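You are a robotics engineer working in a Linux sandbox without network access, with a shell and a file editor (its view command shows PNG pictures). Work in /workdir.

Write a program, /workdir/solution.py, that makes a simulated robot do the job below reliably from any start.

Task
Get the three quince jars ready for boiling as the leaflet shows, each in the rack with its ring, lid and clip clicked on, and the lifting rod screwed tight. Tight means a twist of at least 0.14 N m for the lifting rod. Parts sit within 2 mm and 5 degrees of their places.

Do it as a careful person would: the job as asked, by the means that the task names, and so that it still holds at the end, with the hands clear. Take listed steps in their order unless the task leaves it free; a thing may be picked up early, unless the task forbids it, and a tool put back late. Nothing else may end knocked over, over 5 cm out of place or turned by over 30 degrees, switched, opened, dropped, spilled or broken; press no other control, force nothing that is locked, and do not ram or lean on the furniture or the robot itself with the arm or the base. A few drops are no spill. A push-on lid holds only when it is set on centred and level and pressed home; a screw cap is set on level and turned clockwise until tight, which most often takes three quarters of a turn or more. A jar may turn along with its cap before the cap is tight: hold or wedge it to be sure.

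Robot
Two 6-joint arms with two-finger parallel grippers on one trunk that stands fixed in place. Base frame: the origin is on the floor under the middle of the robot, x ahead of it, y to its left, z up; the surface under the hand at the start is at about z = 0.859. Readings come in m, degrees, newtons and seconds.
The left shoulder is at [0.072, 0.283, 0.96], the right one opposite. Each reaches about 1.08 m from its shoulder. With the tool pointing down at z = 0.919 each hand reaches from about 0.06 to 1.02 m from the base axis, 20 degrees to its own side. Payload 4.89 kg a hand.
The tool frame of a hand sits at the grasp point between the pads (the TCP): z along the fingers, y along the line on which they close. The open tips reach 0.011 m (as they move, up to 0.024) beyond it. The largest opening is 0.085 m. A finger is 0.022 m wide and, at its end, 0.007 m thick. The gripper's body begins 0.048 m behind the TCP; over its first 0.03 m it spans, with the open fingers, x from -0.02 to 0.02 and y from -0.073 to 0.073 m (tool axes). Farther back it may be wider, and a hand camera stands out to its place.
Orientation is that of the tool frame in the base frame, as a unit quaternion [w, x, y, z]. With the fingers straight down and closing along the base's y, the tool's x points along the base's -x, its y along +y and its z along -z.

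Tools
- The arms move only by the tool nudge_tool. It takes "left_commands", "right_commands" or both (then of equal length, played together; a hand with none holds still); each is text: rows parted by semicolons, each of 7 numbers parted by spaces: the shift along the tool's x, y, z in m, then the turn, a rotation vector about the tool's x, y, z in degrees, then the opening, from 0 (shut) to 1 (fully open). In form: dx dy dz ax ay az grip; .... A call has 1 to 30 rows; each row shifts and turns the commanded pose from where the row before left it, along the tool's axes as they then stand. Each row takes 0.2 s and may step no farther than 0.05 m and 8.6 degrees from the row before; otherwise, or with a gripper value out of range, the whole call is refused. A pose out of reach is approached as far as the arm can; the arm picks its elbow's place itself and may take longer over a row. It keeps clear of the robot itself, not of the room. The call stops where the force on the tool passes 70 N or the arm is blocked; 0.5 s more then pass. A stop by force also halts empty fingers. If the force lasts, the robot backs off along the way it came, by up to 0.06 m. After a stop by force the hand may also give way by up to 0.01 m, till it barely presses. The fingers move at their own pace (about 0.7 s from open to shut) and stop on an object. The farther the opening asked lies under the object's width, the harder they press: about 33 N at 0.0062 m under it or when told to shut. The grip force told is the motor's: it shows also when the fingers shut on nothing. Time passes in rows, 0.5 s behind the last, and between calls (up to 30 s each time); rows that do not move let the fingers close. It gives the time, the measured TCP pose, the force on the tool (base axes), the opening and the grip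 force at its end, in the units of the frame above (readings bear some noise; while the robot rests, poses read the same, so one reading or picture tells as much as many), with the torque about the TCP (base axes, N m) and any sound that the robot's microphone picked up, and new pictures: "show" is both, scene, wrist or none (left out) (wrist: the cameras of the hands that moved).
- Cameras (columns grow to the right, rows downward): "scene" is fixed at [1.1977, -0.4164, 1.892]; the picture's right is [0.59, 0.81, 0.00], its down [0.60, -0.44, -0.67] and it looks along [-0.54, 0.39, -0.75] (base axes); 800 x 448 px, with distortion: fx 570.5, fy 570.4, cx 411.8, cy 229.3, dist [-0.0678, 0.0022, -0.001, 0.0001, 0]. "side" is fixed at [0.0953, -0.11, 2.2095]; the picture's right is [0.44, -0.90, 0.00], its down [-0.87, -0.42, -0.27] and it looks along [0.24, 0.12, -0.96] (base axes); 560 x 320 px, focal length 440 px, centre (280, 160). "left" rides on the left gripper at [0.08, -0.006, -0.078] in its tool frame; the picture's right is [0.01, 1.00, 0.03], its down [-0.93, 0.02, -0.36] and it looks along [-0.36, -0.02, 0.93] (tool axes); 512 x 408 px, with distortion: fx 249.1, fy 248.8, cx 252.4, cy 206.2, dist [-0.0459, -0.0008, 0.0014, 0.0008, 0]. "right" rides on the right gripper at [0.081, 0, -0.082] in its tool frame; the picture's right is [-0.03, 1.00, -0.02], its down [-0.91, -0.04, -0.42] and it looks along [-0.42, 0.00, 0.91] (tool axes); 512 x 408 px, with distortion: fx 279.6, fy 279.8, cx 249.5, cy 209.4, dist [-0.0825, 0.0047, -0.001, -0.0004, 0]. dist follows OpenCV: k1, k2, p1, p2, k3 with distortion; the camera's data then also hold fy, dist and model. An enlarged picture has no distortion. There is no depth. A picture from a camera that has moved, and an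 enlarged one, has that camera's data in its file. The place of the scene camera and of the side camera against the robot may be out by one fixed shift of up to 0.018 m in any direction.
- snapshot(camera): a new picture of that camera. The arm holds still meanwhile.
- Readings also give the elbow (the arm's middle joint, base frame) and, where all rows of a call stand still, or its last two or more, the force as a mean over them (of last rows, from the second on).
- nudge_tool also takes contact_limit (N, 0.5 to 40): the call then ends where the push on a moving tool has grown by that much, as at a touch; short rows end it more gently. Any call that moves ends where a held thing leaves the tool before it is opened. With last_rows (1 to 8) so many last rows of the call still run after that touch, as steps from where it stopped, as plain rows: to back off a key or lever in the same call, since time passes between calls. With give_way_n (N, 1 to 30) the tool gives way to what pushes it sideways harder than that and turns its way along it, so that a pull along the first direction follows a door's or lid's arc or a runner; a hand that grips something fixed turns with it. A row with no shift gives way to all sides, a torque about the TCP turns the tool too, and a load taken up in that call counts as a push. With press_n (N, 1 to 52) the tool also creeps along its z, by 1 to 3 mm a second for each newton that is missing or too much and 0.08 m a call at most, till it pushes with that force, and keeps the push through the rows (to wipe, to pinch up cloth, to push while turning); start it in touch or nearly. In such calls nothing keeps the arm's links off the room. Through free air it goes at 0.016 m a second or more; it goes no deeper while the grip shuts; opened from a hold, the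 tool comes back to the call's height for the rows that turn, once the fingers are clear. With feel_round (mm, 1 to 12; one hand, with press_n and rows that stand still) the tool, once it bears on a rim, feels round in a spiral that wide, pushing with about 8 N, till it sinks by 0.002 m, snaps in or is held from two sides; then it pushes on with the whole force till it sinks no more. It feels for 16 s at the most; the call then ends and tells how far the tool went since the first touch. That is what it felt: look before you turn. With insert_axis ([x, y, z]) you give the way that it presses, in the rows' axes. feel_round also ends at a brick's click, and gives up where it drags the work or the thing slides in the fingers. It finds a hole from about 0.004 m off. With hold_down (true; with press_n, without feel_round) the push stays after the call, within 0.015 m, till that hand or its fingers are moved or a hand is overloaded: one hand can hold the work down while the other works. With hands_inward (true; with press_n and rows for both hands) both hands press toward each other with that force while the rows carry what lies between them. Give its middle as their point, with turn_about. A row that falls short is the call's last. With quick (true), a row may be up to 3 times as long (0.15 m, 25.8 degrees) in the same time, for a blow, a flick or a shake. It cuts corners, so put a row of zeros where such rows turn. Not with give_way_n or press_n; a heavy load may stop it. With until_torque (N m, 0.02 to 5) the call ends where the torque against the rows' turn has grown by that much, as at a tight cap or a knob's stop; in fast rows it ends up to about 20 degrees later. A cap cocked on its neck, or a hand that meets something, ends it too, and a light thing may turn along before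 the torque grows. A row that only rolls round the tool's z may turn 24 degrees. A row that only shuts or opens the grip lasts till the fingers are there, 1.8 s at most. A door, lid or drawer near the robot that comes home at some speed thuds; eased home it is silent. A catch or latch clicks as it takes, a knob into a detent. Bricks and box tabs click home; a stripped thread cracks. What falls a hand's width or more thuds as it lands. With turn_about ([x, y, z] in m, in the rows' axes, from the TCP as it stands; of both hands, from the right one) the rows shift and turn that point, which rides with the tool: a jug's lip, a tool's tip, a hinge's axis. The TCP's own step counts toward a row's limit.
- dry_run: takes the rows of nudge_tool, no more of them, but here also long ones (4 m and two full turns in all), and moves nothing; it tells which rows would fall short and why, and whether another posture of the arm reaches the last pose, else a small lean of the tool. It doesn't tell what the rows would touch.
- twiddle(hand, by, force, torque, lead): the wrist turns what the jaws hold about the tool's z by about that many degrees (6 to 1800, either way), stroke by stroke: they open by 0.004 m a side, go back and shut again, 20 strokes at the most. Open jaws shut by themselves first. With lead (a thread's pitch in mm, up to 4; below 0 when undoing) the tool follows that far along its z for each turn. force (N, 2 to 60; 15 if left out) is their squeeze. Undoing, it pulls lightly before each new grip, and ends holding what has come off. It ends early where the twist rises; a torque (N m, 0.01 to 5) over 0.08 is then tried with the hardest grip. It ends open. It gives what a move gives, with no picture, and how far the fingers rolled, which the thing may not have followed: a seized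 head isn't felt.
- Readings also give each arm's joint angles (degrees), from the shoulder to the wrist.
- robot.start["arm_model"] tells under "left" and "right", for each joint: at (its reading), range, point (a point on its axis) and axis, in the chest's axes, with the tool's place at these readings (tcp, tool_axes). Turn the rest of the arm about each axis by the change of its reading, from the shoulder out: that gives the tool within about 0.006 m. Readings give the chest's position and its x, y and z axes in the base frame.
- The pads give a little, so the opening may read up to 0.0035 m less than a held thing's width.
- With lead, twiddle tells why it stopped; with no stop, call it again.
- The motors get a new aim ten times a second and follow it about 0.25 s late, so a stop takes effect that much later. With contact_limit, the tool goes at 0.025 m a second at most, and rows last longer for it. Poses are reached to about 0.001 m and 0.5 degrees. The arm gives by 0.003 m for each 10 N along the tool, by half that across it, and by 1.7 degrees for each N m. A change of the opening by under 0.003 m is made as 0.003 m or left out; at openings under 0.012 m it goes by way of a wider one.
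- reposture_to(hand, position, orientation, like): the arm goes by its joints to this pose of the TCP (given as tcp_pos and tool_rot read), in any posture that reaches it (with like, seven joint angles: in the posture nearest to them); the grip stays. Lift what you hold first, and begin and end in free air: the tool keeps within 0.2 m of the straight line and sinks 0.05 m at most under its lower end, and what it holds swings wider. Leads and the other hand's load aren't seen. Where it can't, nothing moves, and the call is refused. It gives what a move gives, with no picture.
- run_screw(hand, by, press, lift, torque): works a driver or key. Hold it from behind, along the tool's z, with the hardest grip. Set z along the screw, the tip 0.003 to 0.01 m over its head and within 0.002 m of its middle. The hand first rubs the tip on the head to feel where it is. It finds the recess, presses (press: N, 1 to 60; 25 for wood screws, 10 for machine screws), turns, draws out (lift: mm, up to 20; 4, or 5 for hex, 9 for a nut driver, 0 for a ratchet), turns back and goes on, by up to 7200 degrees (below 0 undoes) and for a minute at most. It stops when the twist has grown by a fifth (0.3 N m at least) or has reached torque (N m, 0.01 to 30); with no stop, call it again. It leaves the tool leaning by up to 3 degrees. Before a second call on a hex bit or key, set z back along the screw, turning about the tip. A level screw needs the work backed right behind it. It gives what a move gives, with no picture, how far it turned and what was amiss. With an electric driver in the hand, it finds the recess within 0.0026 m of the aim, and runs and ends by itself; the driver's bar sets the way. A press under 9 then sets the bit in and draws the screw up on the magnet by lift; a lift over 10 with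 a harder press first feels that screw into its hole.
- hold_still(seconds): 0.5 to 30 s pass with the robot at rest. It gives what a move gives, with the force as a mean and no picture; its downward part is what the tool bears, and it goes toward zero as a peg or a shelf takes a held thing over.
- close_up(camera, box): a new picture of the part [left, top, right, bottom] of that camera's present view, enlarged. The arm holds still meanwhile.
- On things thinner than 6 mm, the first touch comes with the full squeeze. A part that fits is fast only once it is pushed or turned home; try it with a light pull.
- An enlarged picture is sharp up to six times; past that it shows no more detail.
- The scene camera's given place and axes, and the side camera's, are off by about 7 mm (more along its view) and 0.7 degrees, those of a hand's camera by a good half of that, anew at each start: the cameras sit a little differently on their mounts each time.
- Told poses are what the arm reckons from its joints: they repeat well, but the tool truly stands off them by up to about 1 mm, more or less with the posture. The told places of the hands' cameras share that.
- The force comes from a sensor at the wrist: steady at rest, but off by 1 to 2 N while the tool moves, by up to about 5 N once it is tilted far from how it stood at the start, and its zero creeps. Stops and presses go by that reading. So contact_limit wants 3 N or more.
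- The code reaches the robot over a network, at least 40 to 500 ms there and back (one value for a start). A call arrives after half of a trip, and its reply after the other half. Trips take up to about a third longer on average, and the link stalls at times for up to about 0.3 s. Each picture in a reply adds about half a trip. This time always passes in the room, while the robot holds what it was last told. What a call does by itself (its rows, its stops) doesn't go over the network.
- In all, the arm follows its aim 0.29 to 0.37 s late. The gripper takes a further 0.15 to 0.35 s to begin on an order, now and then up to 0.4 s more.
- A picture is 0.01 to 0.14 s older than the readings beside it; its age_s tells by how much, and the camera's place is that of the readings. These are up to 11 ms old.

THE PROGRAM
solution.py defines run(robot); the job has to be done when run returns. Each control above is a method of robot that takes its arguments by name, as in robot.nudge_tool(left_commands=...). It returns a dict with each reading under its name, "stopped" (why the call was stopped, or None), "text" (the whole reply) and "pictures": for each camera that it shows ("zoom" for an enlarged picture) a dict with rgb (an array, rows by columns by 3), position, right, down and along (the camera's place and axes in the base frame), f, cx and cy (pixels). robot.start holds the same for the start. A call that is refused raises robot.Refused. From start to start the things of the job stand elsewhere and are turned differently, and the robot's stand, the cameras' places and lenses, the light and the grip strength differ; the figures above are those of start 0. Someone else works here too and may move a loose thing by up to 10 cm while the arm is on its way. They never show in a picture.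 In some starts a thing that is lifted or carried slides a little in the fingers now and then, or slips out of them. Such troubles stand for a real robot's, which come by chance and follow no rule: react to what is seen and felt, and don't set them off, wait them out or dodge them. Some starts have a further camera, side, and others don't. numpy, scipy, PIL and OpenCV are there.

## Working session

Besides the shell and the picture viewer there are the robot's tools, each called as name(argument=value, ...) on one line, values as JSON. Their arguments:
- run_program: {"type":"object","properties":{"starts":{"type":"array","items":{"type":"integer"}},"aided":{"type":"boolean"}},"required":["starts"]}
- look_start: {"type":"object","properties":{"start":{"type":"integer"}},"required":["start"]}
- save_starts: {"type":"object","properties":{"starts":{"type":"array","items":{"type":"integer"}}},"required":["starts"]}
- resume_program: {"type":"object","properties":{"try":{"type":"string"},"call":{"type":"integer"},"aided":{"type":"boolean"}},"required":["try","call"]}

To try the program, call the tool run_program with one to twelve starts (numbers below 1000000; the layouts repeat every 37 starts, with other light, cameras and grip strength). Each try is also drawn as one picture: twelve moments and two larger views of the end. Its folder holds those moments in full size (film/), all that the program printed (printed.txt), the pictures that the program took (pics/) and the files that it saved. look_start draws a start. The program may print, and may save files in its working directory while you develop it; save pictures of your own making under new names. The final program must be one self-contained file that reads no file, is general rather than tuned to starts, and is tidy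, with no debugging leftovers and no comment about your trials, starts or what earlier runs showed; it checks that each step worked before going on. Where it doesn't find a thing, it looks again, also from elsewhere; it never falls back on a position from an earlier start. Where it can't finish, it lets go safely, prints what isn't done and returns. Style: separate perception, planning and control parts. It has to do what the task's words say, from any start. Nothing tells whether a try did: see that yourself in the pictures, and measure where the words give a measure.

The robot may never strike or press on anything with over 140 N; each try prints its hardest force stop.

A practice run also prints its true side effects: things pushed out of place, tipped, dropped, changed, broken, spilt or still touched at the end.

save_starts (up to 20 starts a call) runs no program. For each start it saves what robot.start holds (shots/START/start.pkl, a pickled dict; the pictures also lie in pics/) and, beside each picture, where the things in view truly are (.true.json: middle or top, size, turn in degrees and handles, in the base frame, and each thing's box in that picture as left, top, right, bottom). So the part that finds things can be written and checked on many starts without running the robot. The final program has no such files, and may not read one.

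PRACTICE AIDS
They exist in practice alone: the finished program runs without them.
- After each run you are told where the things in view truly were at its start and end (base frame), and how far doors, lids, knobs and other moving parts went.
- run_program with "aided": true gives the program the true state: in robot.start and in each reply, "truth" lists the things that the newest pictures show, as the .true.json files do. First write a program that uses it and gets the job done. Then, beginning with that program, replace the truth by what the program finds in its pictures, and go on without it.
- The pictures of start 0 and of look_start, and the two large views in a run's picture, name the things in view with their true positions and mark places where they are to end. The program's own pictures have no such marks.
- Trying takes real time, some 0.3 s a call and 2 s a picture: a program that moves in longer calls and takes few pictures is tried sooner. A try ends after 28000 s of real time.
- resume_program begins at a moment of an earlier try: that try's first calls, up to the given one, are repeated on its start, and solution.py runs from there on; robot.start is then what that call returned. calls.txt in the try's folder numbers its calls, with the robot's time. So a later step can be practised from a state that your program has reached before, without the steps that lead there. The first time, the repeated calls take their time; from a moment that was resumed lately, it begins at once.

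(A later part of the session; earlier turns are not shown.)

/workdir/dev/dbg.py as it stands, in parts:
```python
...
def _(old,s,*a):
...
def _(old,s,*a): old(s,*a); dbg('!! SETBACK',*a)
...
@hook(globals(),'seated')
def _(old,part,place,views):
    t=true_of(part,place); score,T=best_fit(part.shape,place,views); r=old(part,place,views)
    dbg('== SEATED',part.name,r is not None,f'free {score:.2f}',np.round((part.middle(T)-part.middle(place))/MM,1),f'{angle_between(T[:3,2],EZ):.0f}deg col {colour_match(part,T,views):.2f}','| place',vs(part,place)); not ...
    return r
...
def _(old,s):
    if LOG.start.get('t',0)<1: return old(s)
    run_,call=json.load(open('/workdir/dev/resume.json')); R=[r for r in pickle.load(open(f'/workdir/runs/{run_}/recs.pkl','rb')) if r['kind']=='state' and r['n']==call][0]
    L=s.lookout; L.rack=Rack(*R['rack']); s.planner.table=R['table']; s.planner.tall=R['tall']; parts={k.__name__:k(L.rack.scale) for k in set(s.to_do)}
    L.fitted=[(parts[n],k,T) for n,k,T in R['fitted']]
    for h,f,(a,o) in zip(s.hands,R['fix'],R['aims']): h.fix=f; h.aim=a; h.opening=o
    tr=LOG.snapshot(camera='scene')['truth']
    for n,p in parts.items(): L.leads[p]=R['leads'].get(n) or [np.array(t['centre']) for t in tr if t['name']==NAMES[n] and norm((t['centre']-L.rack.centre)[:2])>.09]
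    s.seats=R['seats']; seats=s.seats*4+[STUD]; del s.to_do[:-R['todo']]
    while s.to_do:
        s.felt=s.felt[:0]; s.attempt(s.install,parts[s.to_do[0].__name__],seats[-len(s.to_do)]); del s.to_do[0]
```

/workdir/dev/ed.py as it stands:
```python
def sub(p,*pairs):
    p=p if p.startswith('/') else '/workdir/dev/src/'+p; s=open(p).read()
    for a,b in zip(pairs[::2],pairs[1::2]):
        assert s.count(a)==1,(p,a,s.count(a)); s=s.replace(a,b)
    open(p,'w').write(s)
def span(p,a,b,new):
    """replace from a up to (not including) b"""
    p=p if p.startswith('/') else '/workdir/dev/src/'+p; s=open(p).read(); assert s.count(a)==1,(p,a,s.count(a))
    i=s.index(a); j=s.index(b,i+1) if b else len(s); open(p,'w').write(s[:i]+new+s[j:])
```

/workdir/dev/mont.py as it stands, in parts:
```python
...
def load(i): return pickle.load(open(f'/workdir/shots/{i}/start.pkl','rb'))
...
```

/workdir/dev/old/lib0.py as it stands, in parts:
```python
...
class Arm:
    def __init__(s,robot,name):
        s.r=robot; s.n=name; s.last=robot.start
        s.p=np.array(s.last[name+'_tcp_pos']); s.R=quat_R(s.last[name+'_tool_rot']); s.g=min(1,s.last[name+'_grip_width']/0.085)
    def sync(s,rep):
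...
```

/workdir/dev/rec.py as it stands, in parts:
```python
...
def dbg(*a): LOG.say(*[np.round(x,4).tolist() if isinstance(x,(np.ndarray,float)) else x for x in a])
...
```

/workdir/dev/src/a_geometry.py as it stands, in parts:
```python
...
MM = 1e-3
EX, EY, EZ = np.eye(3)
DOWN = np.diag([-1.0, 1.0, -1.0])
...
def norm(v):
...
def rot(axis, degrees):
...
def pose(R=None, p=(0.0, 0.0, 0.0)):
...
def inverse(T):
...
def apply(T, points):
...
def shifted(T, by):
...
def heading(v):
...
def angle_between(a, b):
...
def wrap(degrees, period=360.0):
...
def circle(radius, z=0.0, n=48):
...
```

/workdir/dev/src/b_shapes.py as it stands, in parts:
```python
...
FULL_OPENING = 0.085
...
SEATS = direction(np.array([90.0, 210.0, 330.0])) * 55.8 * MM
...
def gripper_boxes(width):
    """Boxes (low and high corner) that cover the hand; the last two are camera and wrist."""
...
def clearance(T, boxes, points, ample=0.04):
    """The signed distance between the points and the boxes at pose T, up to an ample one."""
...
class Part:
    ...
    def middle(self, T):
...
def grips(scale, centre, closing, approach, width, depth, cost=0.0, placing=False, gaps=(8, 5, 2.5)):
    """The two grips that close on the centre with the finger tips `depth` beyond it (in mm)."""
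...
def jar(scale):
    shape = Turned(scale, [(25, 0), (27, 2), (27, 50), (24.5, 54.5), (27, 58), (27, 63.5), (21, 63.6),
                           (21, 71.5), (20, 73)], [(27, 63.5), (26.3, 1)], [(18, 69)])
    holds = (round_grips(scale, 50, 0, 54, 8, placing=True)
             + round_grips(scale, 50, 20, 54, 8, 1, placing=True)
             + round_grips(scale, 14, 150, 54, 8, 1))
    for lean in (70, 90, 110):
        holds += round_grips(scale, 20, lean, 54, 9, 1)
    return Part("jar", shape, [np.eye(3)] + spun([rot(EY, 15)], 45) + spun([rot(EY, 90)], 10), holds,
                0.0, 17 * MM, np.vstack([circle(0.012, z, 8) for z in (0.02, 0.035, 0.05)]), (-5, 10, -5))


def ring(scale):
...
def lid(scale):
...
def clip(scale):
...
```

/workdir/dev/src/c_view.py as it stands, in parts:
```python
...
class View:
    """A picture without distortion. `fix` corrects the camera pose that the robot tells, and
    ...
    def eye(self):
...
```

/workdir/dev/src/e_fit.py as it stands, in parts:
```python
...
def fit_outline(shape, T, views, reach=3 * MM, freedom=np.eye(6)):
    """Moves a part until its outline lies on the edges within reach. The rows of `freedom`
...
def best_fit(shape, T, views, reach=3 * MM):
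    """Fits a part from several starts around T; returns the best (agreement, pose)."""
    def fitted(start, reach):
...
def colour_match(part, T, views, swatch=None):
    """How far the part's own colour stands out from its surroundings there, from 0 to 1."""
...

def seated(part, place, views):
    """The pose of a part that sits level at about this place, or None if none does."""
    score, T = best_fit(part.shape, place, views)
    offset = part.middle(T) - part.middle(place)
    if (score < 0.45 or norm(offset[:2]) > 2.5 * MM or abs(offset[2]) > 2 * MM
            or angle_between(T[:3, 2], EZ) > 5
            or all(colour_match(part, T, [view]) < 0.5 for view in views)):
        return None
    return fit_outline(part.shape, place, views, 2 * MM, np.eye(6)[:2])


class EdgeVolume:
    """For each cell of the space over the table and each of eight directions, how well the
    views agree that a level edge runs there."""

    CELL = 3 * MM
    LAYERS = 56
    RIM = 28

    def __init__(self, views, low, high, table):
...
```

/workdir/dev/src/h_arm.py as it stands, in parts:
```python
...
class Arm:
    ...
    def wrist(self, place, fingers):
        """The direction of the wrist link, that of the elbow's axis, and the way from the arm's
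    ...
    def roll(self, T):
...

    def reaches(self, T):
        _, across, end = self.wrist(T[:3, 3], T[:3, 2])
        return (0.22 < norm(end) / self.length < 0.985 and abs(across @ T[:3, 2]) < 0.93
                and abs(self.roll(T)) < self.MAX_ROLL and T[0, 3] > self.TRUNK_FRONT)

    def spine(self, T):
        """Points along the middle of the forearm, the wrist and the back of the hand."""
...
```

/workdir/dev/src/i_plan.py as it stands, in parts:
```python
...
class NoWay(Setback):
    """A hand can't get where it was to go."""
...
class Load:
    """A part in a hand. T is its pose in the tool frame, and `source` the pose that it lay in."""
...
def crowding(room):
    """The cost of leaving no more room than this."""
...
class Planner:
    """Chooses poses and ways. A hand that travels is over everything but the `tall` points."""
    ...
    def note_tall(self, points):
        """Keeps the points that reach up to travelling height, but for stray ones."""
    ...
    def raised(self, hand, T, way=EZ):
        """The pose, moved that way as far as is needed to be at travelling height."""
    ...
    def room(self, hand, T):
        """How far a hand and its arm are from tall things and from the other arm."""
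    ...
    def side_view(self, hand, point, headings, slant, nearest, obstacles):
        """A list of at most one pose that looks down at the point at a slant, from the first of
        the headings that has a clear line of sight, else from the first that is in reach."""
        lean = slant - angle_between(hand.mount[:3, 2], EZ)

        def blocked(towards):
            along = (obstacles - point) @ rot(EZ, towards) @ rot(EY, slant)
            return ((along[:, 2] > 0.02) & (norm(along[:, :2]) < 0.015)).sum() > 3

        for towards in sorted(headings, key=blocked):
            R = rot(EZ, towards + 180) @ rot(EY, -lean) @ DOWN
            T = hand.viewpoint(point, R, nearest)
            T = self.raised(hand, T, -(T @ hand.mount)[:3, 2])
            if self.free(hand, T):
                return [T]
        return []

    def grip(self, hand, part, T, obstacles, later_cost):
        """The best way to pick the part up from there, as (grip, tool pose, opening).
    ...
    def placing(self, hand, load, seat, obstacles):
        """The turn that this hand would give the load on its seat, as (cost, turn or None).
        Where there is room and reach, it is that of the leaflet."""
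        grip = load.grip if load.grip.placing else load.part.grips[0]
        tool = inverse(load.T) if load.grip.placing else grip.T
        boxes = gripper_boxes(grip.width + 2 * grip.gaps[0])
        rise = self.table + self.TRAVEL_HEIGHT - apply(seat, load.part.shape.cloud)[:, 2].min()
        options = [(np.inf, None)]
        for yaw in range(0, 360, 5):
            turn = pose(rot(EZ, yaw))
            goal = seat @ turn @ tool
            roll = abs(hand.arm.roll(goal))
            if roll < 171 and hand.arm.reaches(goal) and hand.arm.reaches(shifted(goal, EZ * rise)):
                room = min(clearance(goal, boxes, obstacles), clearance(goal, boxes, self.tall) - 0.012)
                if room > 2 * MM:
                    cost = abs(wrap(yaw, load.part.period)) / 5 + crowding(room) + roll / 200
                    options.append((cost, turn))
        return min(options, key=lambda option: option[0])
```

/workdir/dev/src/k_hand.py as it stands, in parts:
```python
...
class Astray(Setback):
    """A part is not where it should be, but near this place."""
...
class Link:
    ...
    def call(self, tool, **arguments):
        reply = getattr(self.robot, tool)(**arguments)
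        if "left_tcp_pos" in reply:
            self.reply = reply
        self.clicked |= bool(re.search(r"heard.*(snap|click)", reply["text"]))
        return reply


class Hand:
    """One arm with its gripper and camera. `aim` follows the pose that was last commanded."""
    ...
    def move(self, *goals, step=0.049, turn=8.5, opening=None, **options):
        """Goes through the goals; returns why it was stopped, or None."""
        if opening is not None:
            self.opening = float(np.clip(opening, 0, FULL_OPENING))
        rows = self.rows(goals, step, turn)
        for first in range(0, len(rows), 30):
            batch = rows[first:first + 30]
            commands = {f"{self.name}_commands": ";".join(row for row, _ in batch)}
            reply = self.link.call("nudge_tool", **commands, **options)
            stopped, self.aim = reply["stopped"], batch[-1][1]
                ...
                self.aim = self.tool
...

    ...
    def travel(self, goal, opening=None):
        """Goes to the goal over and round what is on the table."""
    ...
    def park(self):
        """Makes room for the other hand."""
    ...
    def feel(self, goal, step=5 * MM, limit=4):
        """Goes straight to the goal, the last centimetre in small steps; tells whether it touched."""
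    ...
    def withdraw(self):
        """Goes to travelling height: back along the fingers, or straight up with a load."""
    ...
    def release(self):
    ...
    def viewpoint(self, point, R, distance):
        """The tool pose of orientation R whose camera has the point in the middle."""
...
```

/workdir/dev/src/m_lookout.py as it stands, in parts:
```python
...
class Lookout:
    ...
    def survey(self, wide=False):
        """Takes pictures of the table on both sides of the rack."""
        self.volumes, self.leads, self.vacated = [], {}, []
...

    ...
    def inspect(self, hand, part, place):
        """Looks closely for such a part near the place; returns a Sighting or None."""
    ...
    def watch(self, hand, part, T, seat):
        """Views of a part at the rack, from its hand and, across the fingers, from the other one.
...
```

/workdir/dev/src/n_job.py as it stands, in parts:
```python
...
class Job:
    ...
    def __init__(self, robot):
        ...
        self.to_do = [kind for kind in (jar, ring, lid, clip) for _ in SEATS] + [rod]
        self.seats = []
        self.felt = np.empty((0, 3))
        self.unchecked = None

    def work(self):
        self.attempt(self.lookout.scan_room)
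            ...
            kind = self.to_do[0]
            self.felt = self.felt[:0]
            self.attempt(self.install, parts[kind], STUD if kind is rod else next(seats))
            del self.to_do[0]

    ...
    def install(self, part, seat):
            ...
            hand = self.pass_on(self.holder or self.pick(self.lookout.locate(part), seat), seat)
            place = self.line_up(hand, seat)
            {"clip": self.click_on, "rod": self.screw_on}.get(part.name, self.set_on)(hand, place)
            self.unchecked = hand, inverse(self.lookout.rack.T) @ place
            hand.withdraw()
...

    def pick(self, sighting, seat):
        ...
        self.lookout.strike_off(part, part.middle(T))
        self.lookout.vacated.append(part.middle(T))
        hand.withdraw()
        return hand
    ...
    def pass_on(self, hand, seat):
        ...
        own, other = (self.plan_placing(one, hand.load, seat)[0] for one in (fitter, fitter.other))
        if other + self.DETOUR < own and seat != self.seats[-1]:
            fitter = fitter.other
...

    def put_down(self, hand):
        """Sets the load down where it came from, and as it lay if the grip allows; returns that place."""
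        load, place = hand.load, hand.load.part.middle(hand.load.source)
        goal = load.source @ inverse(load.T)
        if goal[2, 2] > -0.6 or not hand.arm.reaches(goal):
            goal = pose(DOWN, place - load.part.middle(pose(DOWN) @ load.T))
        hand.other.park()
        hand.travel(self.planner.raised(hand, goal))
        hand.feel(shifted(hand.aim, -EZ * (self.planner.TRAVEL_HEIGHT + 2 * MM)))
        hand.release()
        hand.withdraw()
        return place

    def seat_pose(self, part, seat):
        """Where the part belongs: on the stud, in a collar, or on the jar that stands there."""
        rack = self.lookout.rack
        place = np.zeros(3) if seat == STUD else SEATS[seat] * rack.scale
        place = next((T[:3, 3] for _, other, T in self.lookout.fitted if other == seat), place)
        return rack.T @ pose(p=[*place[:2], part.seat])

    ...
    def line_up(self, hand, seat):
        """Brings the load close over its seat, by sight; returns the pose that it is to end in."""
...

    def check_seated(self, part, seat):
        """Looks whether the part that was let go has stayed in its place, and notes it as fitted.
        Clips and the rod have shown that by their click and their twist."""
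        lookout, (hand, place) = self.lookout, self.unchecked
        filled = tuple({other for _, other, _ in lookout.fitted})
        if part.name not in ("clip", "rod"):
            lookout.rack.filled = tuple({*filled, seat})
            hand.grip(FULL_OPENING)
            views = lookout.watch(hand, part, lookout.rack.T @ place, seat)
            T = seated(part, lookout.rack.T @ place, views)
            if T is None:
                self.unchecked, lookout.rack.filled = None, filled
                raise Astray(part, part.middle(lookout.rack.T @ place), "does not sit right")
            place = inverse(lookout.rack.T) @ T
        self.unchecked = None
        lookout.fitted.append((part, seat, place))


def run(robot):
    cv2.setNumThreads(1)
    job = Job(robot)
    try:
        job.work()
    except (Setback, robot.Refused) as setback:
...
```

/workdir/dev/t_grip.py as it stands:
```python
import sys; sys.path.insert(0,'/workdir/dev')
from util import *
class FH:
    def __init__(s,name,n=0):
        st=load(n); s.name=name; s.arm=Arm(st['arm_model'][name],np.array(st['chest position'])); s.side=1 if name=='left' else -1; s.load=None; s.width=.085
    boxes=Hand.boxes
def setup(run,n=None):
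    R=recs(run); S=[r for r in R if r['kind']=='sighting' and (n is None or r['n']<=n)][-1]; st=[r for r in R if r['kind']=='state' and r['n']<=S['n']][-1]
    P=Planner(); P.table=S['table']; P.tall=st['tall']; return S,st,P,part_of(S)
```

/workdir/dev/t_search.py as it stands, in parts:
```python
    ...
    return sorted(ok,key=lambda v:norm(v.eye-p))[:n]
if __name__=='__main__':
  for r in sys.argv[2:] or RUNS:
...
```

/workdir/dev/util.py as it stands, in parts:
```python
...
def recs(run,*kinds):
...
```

```bash
cd /workdir && cat > dev/t_watch.py <<'E'
import sys; sys.path.insert(0,'/workdir/dev')
from t_grip import *
FH.viewpoint=Hand.viewpoint
def hands(n):
    H=[FH('left',n),FH('right',n)]; H[0].other,H[1].other=H[1],H[0]; st=load(n)
    for h in H:
        T=pose(Rotation.from_quat(np.roll(st[h.name+'_tool_rot'],-1)).as_matrix(),st[h.name+'_tcp_pos']); h.mount=inverse(T)@View(st['pictures'][h.name]).told
    return H
if __name__=='__main__':
  for run in sorted(glob.glob('runs/02[0126]_*')):
    n=int(run[14:]); st=recs(run[5:],'state')[0]; P=Planner(); P.table=st['table']; P.note_tall(st['tall']); H=hands(n); worst=[]
    for h in H:
        w=h.other; w.width=.085; h.width=.05
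        for seat in [*SEATS*st['scale']]:
            for yaw in range(0,360,45):
                c=apply(st['rack'][0],seat); h.aim=pose(rot(EZ,yaw)@DOWN,c+EZ*.16)
                if not h.arm.reaches(h.aim): continue
                cnt=[sum(len(P.side_view(w,c+EZ*.14,[a],sl,d,np.empty((0,3)))) for a in w.side*np.arange(40,161,10)) for sl,d in((55,.34),)]
                if cnt[0]<2: cnt+=[sum(len(P.side_view(w,c+EZ*.14,[a],sl,d,np.empty((0,3)))) for a in w.side*np.arange(40,161,10)) for sl,d in((48,.34),(40,.36),(55,.42),(48,.42),(40,.45),(65,.3))]; worst.append((h.name[0],yaw,cnt))
    if worst: print(n,len(worst),str(worst[:3]).replace(', ',' '))
E
time python3 dev/t_watch.py
```

```text
real	0m17.026s
user	0m16.773s
sys	0m0.158s
```

```bash
cd /workdir && python3 - <<'E'
import sys; sys.path.insert(0,'dev')
from ed import *
sub('b_shapes.py','''np.vstack([circle(0.012, z, 8) for z in (0.02, 0.035, 0.05)]), (-5, 10, -5))''','''np.vstack([circle(0.024, 0.061, 12), circle(0.019, 0.07, 12)]) * scale,
                (-5, 10, -5))''')
E
cat > /tmp/t.py <<'E'
import sys; sys.path.insert(0,'/workdir/dev')
from t_watch import *
st=[r for r in recs('026_start32','state') if r['n']==764][0]; P=Planner(); P.table=st['table']; P.tall=st['tall']; w,h=hands(32); h.aim=st['aims'][1][0]; h.width=.011; pt=h.aim[:3,3]-EZ*.005
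print(h.aim,h.arm.roll(h.aim))
for sl,d in((55,.34),(45,.34),(55,.42),(40,.42)):
  o=[]
  for a in np.arange(40,161,10):
    lean=sl-angle_between(w.mount[:3,2],EZ); R=rot(EZ,a+180)@rot(EY,-lean)@DOWN; T=w.viewpoint(pt,R,d); T=P.raised(w,T,-(T@w.mount)[:3,2])
    o.append((int(a),int(w.arm.reaches(T)),int(w.arm.roll(T)),int(clearance(T,w.boxes,P.tall)/MM),int(norm(w.arm.spine(T)[:,None]-h.arm.spine(h.aim)).min()/MM-150)))
  print(sl,d,o)
E
python3 /tmp/t.py | sed 's/, / /g'
```

```text
[[ 0.123 -0.99   0.069  0.662]
 [-0.877 -0.141 -0.459 -0.058]
 [ 0.464 -0.004 -0.886  1.057]
 [ 0.     0.     0.     1.   ]] 67.04782963161315
55 0.34 [(40 0 -130 40 76) (50 0 -122 40 59) (60 0 -113 40 42) (70 1 -103 40 28) (80 1 -93 40 15) (90 1 -82 40 4) (100 1 -71 40 -1) (110 1 -58 40 -3) (120 1 -45 40 -2) (130 1 -32 40 -6) (140 1 -18 40 -14) (150 1 -4 40 -17) (160 1 9 40 -13)]
45 0.34 [(40 0 -124 40 55) (50 0 -116 40 40) (60 0 -107 40 26) (70 0 -97 40 12) (80 1 -87 40 0) (90 1 -77 40 -10) (100 1 -66 40 -16) (110 1 -54 40 -18) (120 1 -42 40 -20) (130 1 -29 40 -24) (140 1 -17 40 -31) (150 1 -3 40 -34) (160 1 9 40 -33)]
55 0.42 [(40 0 -133 40 138) (50 0 -126 40 133) (60 0 -117 40 118) (70 0 -109 40 104) (80 1 -99 40 92) (90 1 -89 40 83) (100 1 -78 40 77) (110 1 -65 40 76) (120 1 -52 40 77) (130 1 -37 40 71) (140 1 -21 40 64) (150 1 -5 40 62) (160 1 10 40 65)]
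40 0.42 [(40 0 -124 40 111) (50 0 -116 40 106) (60 0 -107 40 93) (70 0 -98 40 82) (80 0 -88 40 72) (90 0 -78 40 64) (100 1 -67 40 59) (110 1 -56 40 58) (120 1 -44 40 55) (130 1 -31 40 50) (140 1 -18 40 44) (150 1 -4 40 41) (160 1 9 40 42)]
```

```bash
cd /workdir && python3 - <<'E'
import sys; sys.path.insert(0,'dev')
from ed import *
span('i_plan.py','        for towards in sorted(headings, key=blocked):','            T = self.raised(hand, T, -(T @','''        headings = sorted(headings, key=blocked)
        for steeper, farther, towards in itertools.product((0, 15), (0, 0.04, 0.09), headings):
            R = rot(EZ, towards + 180) @ rot(EY, steeper - lean) @ DOWN
            T = hand.viewpoint(point, R, nearest + farther)
''')
span('n_job.py','    def put_down(','    def seat_pose','''    def put_down(self, hand):
        """Sets the load down where it came from, and as it lay if the grip allows, or else where
        there is room in reach; returns that place."""
        load, part, planner = hand.load, hand.load.part, self.planner
        places = [part.middle(load.source), *self.cleared, part.middle(self.seat_pose(part, self.seats[-1]))]
        goals = [pose(DOWN, place - part.middle(pose(DOWN) @ load.T)) for place in places]
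        hand.other.park()
        for goal in (load.source @ inverse(load.T), *goals):
            above = planner.raised(hand, goal)
            if (goal[2, 2] < -0.6 and hand.arm.reaches(goal) and hand.arm.reaches(above)
                    and planner.room(hand, goal) > 0):
                hand.travel(above)
                hand.feel(shifted(above, -EZ * (planner.TRAVEL_HEIGHT + 2 * MM)))
                hand.release()
                hand.withdraw()
                return part.middle(goal @ load.T)
        raise NoWay(f"there is no place to put the {part.name} down")

''')
sub('n_job.py','''        self.seats = []
''','''        self.seats = []
        self.cleared = []
''','''        self.lookout.vacated.append(part.middle(T))
''','''        self.lookout.vacated.append(part.middle(T))
''','''            place = self.line_up(hand, seat)
            {"clip": self.click_on, "rod": self.screw_on}.get(part.name, self.set_on)(hand, place)
''','''            source, place = hand.load.source, self.line_up(hand, seat)
            {"clip": self.click_on, "rod": self.screw_on}.get(part.name, self.set_on)(hand, place)
            if norm((part.middle(source) - self.lookout.rack.centre)[:2]) > 0.15:
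                self.cleared.insert(0, part.middle(source))
''')
E
grep -n 'does not go down' runs/026_start21/log.txt | head -1; grep -v '^#\|^--' runs/026_start21/log.txt | grep -B9 -A16 -m1 'does not go down' | sed 's/ at \[[^]]*\]//;s/, /,/g' | cut -c1-150; grep -B7 'between the fingers' runs/026_start35/log.txt | sed 's/nudge_tool //;s/_commands//;s/, /,/g' | cut -c1-170;  grep -v '^#\|^--' runs/026_start35/log.txt | grep -B3 -A4 'between the fingers' | cut -c1-200
```

```text
668:!! SETBACK the lid does not go down on its seat
== SEATED lid True free 0.67 [-0.4,-0.2,-0.4] 1deg col 1.00 | place tilt 0 yaw -93 ERR [0.6,-0.1,-0.7] true tilt 0 yaw 36
== lid 1 call 483 cpu 140
== inspect right lid [0.4718,-0.1411,0.8709]
== seen lid score 0.54 [0.56,0.45,0.55,0.43,0.45] col 1.00 tilt 1 yaw -91 ERR [-0.9,0.4,-0.7] true tilt 0 yaw 16
== grip cost 0.0 placing True w 51 open 67 lean 0 roll -5 room 10.1
== confirm [0.2,-0.3,0.0]
== held score 0.61 [0.55,0.55] d [-0.4,0.4,-7.0] [-0.5,-1.1,0.0] tilt 1 yaw -58 ERR [0.2,-0.3,-1.5] true tilt 0 yaw 47
== held score 0.61 [0.57,0.52] d [-0.2,-0.0,0.8] [0.1,0.0,0.0] tilt 0 yaw -58 ERR [-0.5,0.6,-2.0] true tilt 1 yaw 47
== lowered,high by 4.8
!! SETBACK the lid does not go down on its seat
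== lid 1 call 519 cpu 155
== held score 0.65 [0.57,0.53,0.58] d [0.3,0.5,-0.9] [0.6,0.5,0.0] tilt 1 yaw -58 ERR [-0.5,0.8,-0.6] true tilt 1 yaw 47
== held score 0.63 [0.6,0.51,0.48] d [0.0,-0.5,0.7] [0.3,-0.3,0.0] tilt 1 yaw -58 ERR [0.2,0.6,-1.2] true tilt 0 yaw 47
== lowered,high by 5.2
!! SETBACK the lid does not go down on its seat
== lid 1 call 545 cpu 169
!! SETBACK the lid needs a new grip
== lid 1 call 550 cpu 169
== inspect right lid [0.4723,-0.1419,0.8733]
== seen lid score 0.53 [0.55,0.48,0.53,0.43,0.39] col 1.00 tilt 0 yaw -45 ERR [-0.3,0.2,-0.6] true tilt 0 yaw 14
== grip cost 0.0 placing True w 51 open 67 lean 0 roll -3 room 10.2
== confirm [0.1,-0.6,0.0]
== held score 0.61 [0.58,0.53] d [-0.2,0.0,0.2] [-0.1,-0.1,0.0] tilt 0 yaw -14 ERR [-0.6,0.3,-1.1] true tilt 0 yaw 46
== held score 0.63 [0.6,0.54] d [-0.6,-0.4,0.3] [0.0,-0.4,0.0] tilt 0 yaw -13 ERR [-0.4,0.4,-1.9] true tilt 1 yaw 46
== lowered,high by 0.0
== SEATED lid True free 0.69 [-0.1,0.1,-0.0] 0deg col 1.00 | place tilt 0 yaw -13 ERR [0.2,-0.5,-1.0] true tilt 0 yaw 46
#312 [579s] t=None close_up {'camera': 'right','box': [178,107,371,261]}
== confirm [0.8,0.2,0.0]
#313 [581s] t=545.6 {'right': 3,'contact_limit': 4} p=[0.62,-0.3285,0.9232] F=[-1.0,0.3,0.2] M=[-0.03,-0.14,0.0] w=0.0173 ff=0.0
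#314 [583s] t=548.0 {'right': 17,'contact_limit': 3} p=[0.6198,-0.3283,0.9136] F=[-0.5,0.4,1.0] M=[-0.04,-0.08,0.01] w=0.0173 ff=0.1 STOP: stopped in row 8 (right hand): 
#315 [585s] t=549.6 {'right': 1} p=[0.6198,-0.3283,0.9138] F=[-1.0,0.6,0.8] M=[-0.07,-0.13,0.01] w=0.0 ff=25.9
#316 [586s] t=551.2 {'right': 1} p=[0.6198,-0.3283,0.9138] F=[-0.7,0.5,0.7] M=[-0.07,-0.11,0.01] w=0.0167 ff=0.0
#317 [587s] t=553.1 {'right': 5} p=[0.6199,-0.3283,0.9536] F=[-0.8,0.4,-0.2] M=[-0.05,-0.12,-0.02] w=0.0167 ff=0.1
!! SETBACK the ring did not come between the fingers as planned
== seen ring score 0.83 [0.74, 0.76, 0.79, 0.79, 0.72] col 1.00 at [0.653, -0.33, 0.889] tilt 1 yaw 88 ERR [0.1, 1.0, 0.0] true tilt 0 yaw 178
== grip cost 2.0 placing True w 11 open 17 lean 0 roll -170 room 3.4
== confirm [0.8, 0.2, 0.0]
!! SETBACK the ring did not come between the fingers as planned
== ring 1 call 318 cpu 73
== inspect right ring [0.6539, -0.3298, 0.889]
== seen ring score 0.83 [0.73, 0.75, 0.78, 0.83, 0.7] col 1.00 at [0.655, -0.33, 0.889] tilt 1 yaw 88 ERR [-0.4, 0.4, 0.0] true tilt 0 yaw 177
== grip cost 2.0 placing True w 11 open 17 lean 0 roll -170 room 3.9
```

```bash
cd /workdir && ls runs/026_start36; cat > dev/t_yaw.py <<'E'
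import re,glob,sys
for f in sorted(sum((glob.glob(f'runs/{g}/log.txt') for g in sys.argv[1:]),[])):
    part=None; out=[]
    for l in open(f):
        m=re.match(r'== (jar|ring|lid|clip|rod) \d',l)
        if m: part=m[1]
        m=re.match(r'-- placing (\w+) \S+ (\S+)',l)
        if m: plan=m[1][0]+m[2]
        m=re.match(r'== SEATED ring.* yaw (-?\d+) ERR.* yaw (-?\d+)',l)
        if m: out.append(f'{plan}/{(int(m[2])-int(m[1])-90+180)%360-180}')
        if part=='clip' and l.startswith('== lowered'): out.append('c'+plan)
    print(f[6:8],f.split('/')[1][9:],*out,end=' | ')
E
python3 dev/t_yaw.py '02[0126]_*'
```

```text
calls.txt
film
film.png
log.txt
pics
printed.txt
recs.pkl
solution.py
20 1 | 20 15 r0/1 r0/1 r0/3 cl180 cl180 cr180 cr180 | 20 25 r0/0 r0/0 r0/-1 cr180 cr180 cr180 | 20 26 l0/1 l0/-1 r0/1 cr0 cl0 cr180 cl0 cr0 | 20 27 r0/0 r0/0 r0/1 cr180 cr180 | 20 3 l0/0 r0/0 r0/-1 cr0 cl180 cr0 cr0 | 20 6 r0/1 r0/1 r0/1 cr180 cr180 cr180 | 20 8 r0/1 r0/1 r0/0 cr180 cr180 cr180 | 21 1 r5/1 r-5/1 r-10/1 cr180 cr0 cr0 | 21 10 r0/0 r0/0 r0/0 cr180 cr180 cr180 | 21 11 r-30/-1 r0/1 r0/0 cr180 cr180 cr180 | 21 15 r0/1 r0/2 r0/-1 cl0 cr180 cr180 | 21 4 r0/0 r0/1 r0/1 | 21 5 r0/0 r0/1 r0/-1 cr0 cr0 cr0 | 21 7 r10/-1 r0/1 r-10/-8 l0/0 cr180 cr180 cr180 | 21 9 r0/0 r0/-1 r0/0 cl0 cr180 cr180 | 22 12 r0/-1 r0/-1 r0/0 cr180 cr180 cr180 | 22 13 r0/-2 r0/-4 r0/-1 cr0 cr0 cr0 | 22 14 r0/1 r0/0 r0/8 cr0 cr0 cr0 | 22 16 r0/1 r0/0 r0/-2 cr0 cr0 cl180 | 22 17 r0/0 r0/0 r0/0 cr180 cr180 cr180 | 22 18 r0/-1 | 22 19 r0/0 r0/-1 r0/-1 | 22 4 r0/1 r0/-3 | 26 20 r0/0 r0/0 r0/1 cr180 cr180 cr180 | 26 21 r0/-1 r0/1 r0/0 cr180 cr180 cr180 | 26 22 r0/-1 r0/-1 r0/-1 cl180 cr180 cr180 | 26 23 r0/-2 r0/-1 r0/0 cr0 cr0 cr0 | 26 24 r0/0 r0/-3 r0/-1 cr180 cr180 cr180 | 26 28 r0/-1 r0/-2 r0/0 cr0 cr0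 cr0 | 26 30 | 26 31 r0/-2 r0/-1 r0/-2 cr0 cl0 cr0 | 26 32 r0/0 r0/1 r0/0 cr180 | 26 34 r0/0 r0/-1 r0/1 cr180 cr180 cr180 | 26 35 r0/0 r0/-2 r0/-2 cr180 cr180 cr180 | 26 36 r0/1 r0/1 r0/-1 cr180 cr180 cr180 | 
```

```bash
cd /workdir && python3 - <<'E'
import sys; sys.path.insert(0,'dev')
from ed import *
span('e_fit.py','def seated(','class EdgeVolume','''def in_place(part, T, place, slew):
    """Whether the part lies level in this place, turned from it by `slew` at the most."""
    offset = part.middle(T) - part.middle(place)
    return (norm(offset[:2]) < 2.5 * MM and abs(offset[2]) < 2 * MM and angle_between(T[:3, 2], EZ) < 5
            and (part.shape.round or angle_between(T[:3, 0], place[:3, 0]) < slew))


def seated(part, place, views, slew):
    """Whether the views show such a part in this place."""
    score, T = best_fit(part.shape, place, views)
    return (score > 0.45 and in_place(part, T, place, slew)
            and any(colour_match(part, T, [view]) > 0.5 for view in views))


''')
span('n_job.py','    def check_seated(','def run(robot)','''    def check_seated(self, part, seat):
        """Looks whether the part that was let go has stayed in its place, more closely if that
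        is in doubt, and notes it as fitted. Clips and the rod have shown it by click and twist."""
        lookout, (hand, place) = self.lookout, self.unchecked
        filled = tuple({other for _, other, _ in lookout.fitted})
        if part.name not in ("clip", "rod"):
            lookout.rack.filled = tuple({*filled, seat})
            hand.grip(FULL_OPENING)
            views = lookout.watch(hand, part, lookout.rack.T @ place, seat)
            T, slew = lookout.rack.T @ place, 4.5 * (1 + self.misfits)
            if seated(part, T, views, slew):
                place = inverse(lookout.rack.T) @ fit_outline(part.shape, T, views, 2 * MM, np.eye(6)[:2])
            else:
                sighting = lookout.inspect(hand, part, part.middle(T))
                if not (sighting and in_place(part, sighting.T, T, slew)):
                    self.unchecked, lookout.rack.filled = None, filled
                    self.misfits += 1
                    raise Astray(part, part.middle(T), "does not sit right")
        self.unchecked = None
        lookout.fitted.append((part, seat, place))


''')
sub('n_job.py','''            self.felt = self.felt[:0]
''','''            self.felt, self.misfits = self.felt[:0], 0
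''','''        self.unchecked = None

    def work''','''        self.misfits = 0
        self.unchecked = None

    def work''','if other + self.DETOUR < own and seat != self.seats[-1]:','if other + self.DETOUR < own:')
span('i_plan.py','        options = [(np.inf, None)]',None,'''        yaws = range(0, 360, 5 if load.part.shape.round else 1)
        least, best = np.inf, None
        for cost, yaw in sorted((1.3 * abs(wrap(yaw, load.part.period)), yaw) for yaw in yaws):
            if cost >= least:
                break
            turn = pose(rot(EZ, yaw))
            goal = seat @ turn @ tool
            roll = abs(hand.arm.roll(goal))
            if roll < 172 and hand.arm.reaches(goal) and hand.arm.reaches(shifted(goal, EZ * rise)):
                room = min(clearance(goal, boxes, obstacles), clearance(goal, boxes, self.tall) - 0.012)
                cost += crowding(room) + roll / 200
                if room > 2 * MM and cost < least:
                    least, best = cost, turn
        return least, best


''')
sub('/workdir/dev/dbg.py','def _(old,part,place,views):','def _(old,part,place,views,slew):','r=old(part,place,views)','r=old(part,place,views,slew)','part.name,r is not None,f\'free','part.name,bool(r),f\'free','''f'{angle_between(T[:3,2],EZ):.0f}deg col''','''f'{angle_between(T[:3,2],EZ):.0f}/{angle_between(T[:3,0],place[:3,0]):.0f}deg col''','s.felt=s.felt[:0];','s.felt=s.felt[:0]; s.misfits=0;')
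E
cat > dev/t_place.py <<'E'
import sys; sys.path.insert(0,'/workdir/dev')
from t_watch import *
seen=set()
for run in sorted(glob.glob('runs/01[78]_*')+glob.glob('runs/02[0126]_*'))[::-1]:
    n=int(run[14:]); R=recs(run[5:],'state')
    if n in seen or not R: continue
    seen.add(n); st=R[0]; P=Planner(); P.table=st['table']; P.note_tall(st['tall']); H=hands(n); s=st['scale']; T=st['rack'][0]; J=jar(s); Ld=lid(s); out=[]
    for part in (ring(s),clip(s)):
      for seat in st.get('seats',[0,1,2]):
        obs=np.vstack([apply(T@pose(p=SEATS[k]*s+EZ*q.seat),q.shape.cloud) for k in range(3) if k!=seat for q in (J,Ld)[:1+(part.name=='clip')]]); g=part.grips[0]
        res=[P.placing(h,Load(part,g,inverse(g.T),g.width,None),T@pose(p=SEATS[seat]*s+EZ*part.seat),obs) for h in H]
        if res[1][0]>2.5: out.append(part.name[0]+':'+'/'.join('-' if t is None else f'{wrap(heading(t[:3,0]),part.period):.0f}({c:.0f})' for c,t in res))
    if out: print(n,*out)
print(sorted(set(range(37))-seen))
E
python3 dev/t_place.py
```

```text
30 r:0(1)/6(9) c:0(0)/-
7 r:0(1)/5(8)
11 r:16(21)/-23(30)
1 r:0(1)/6(9) r:0(1)/-2(4) r:0(1)/-5(8)
3 r:0(1)/68(89) c:0(0)/-
26 r:0(1)/61(80) r:0(1)/46(61) c:0(0)/- c:0(0)/-
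33 c:0(0)/-
[]
```

```bash
cd /workdir && cat > /tmp/t.py <<'E'
import sys; sys.path.insert(0,'/workdir/dev')
from t_watch import *
st=recs('021_start11','state')[0]; P=Planner(); P.table=st['table']; P.note_tall(st['tall']); H=hands(11); s=st['scale']; T=st['rack'][0]; part=ring(s); g=part.grips[0]
seat=T@pose(p=SEATS[st['seats'][0]]*s+EZ*part.seat); goal=seat@g.T; print(goal[:3,3],seat[:3,3])
for h in H:
    print([round(norm(h.arm.wrist(goal[:3,3]+EZ*z,goal[:3,2])[2])/h.arm.length,4) for z in (0,.06)],h.arm.roll(goal),clearance(goal,gripper_boxes(.016),P.tall))
E
python3 /tmp/t.py
```

```text
[0.824 0.003 0.946] [0.785 0.001 0.922]
[np.float64(0.9715), np.float64(0.9951)] 22.56518788251542 0.04
[np.float64(0.9749), np.float64(0.9984)] -17.346914259624654 0.04
```

```bash
cd /workdir && python3 - <<'E'
import sys; sys.path.insert(0,'dev')
from ed import *
sub('h_arm.py','def reaches(self, T):','def reaches(self, T, stretch=0.985):','self.length < 0.985 and','self.length < stretch and')
sub('i_plan.py','''            roll = abs(hand.arm.roll(goal))
            if roll < 172 and hand.arm.reaches(goal) and hand.arm.reaches(shifted(goal, EZ * rise)):
''','''            roll, above = abs(hand.arm.roll(goal)), shifted(goal, EZ * rise)
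            if roll < 172 and hand.arm.reaches(goal) and hand.arm.reaches(above, 0.996):
''','cost += crowding(room) + roll / 200','cost += crowding(room) + roll / 200 + (0 if hand.arm.reaches(above) else 6)')
E
python3 dev/t_place.py
dev/build.sh dev/dbg.py
```

```text
30 r:0(1)/0(7) c:0(0)/0(6)
7 r:0(1)/5(8)
11 r:0(6)/0(6)
1 r:0(1)/6(9) r:0(1)/-2(4) r:0(1)/-5(8)
3 r:0(1)/54(77) c:0(0)/-
26 r:0(1)/47(68) r:0(1)/32(48) c:0(0)/- c:0(0)/-
33 c:0(0)/-
[]
```

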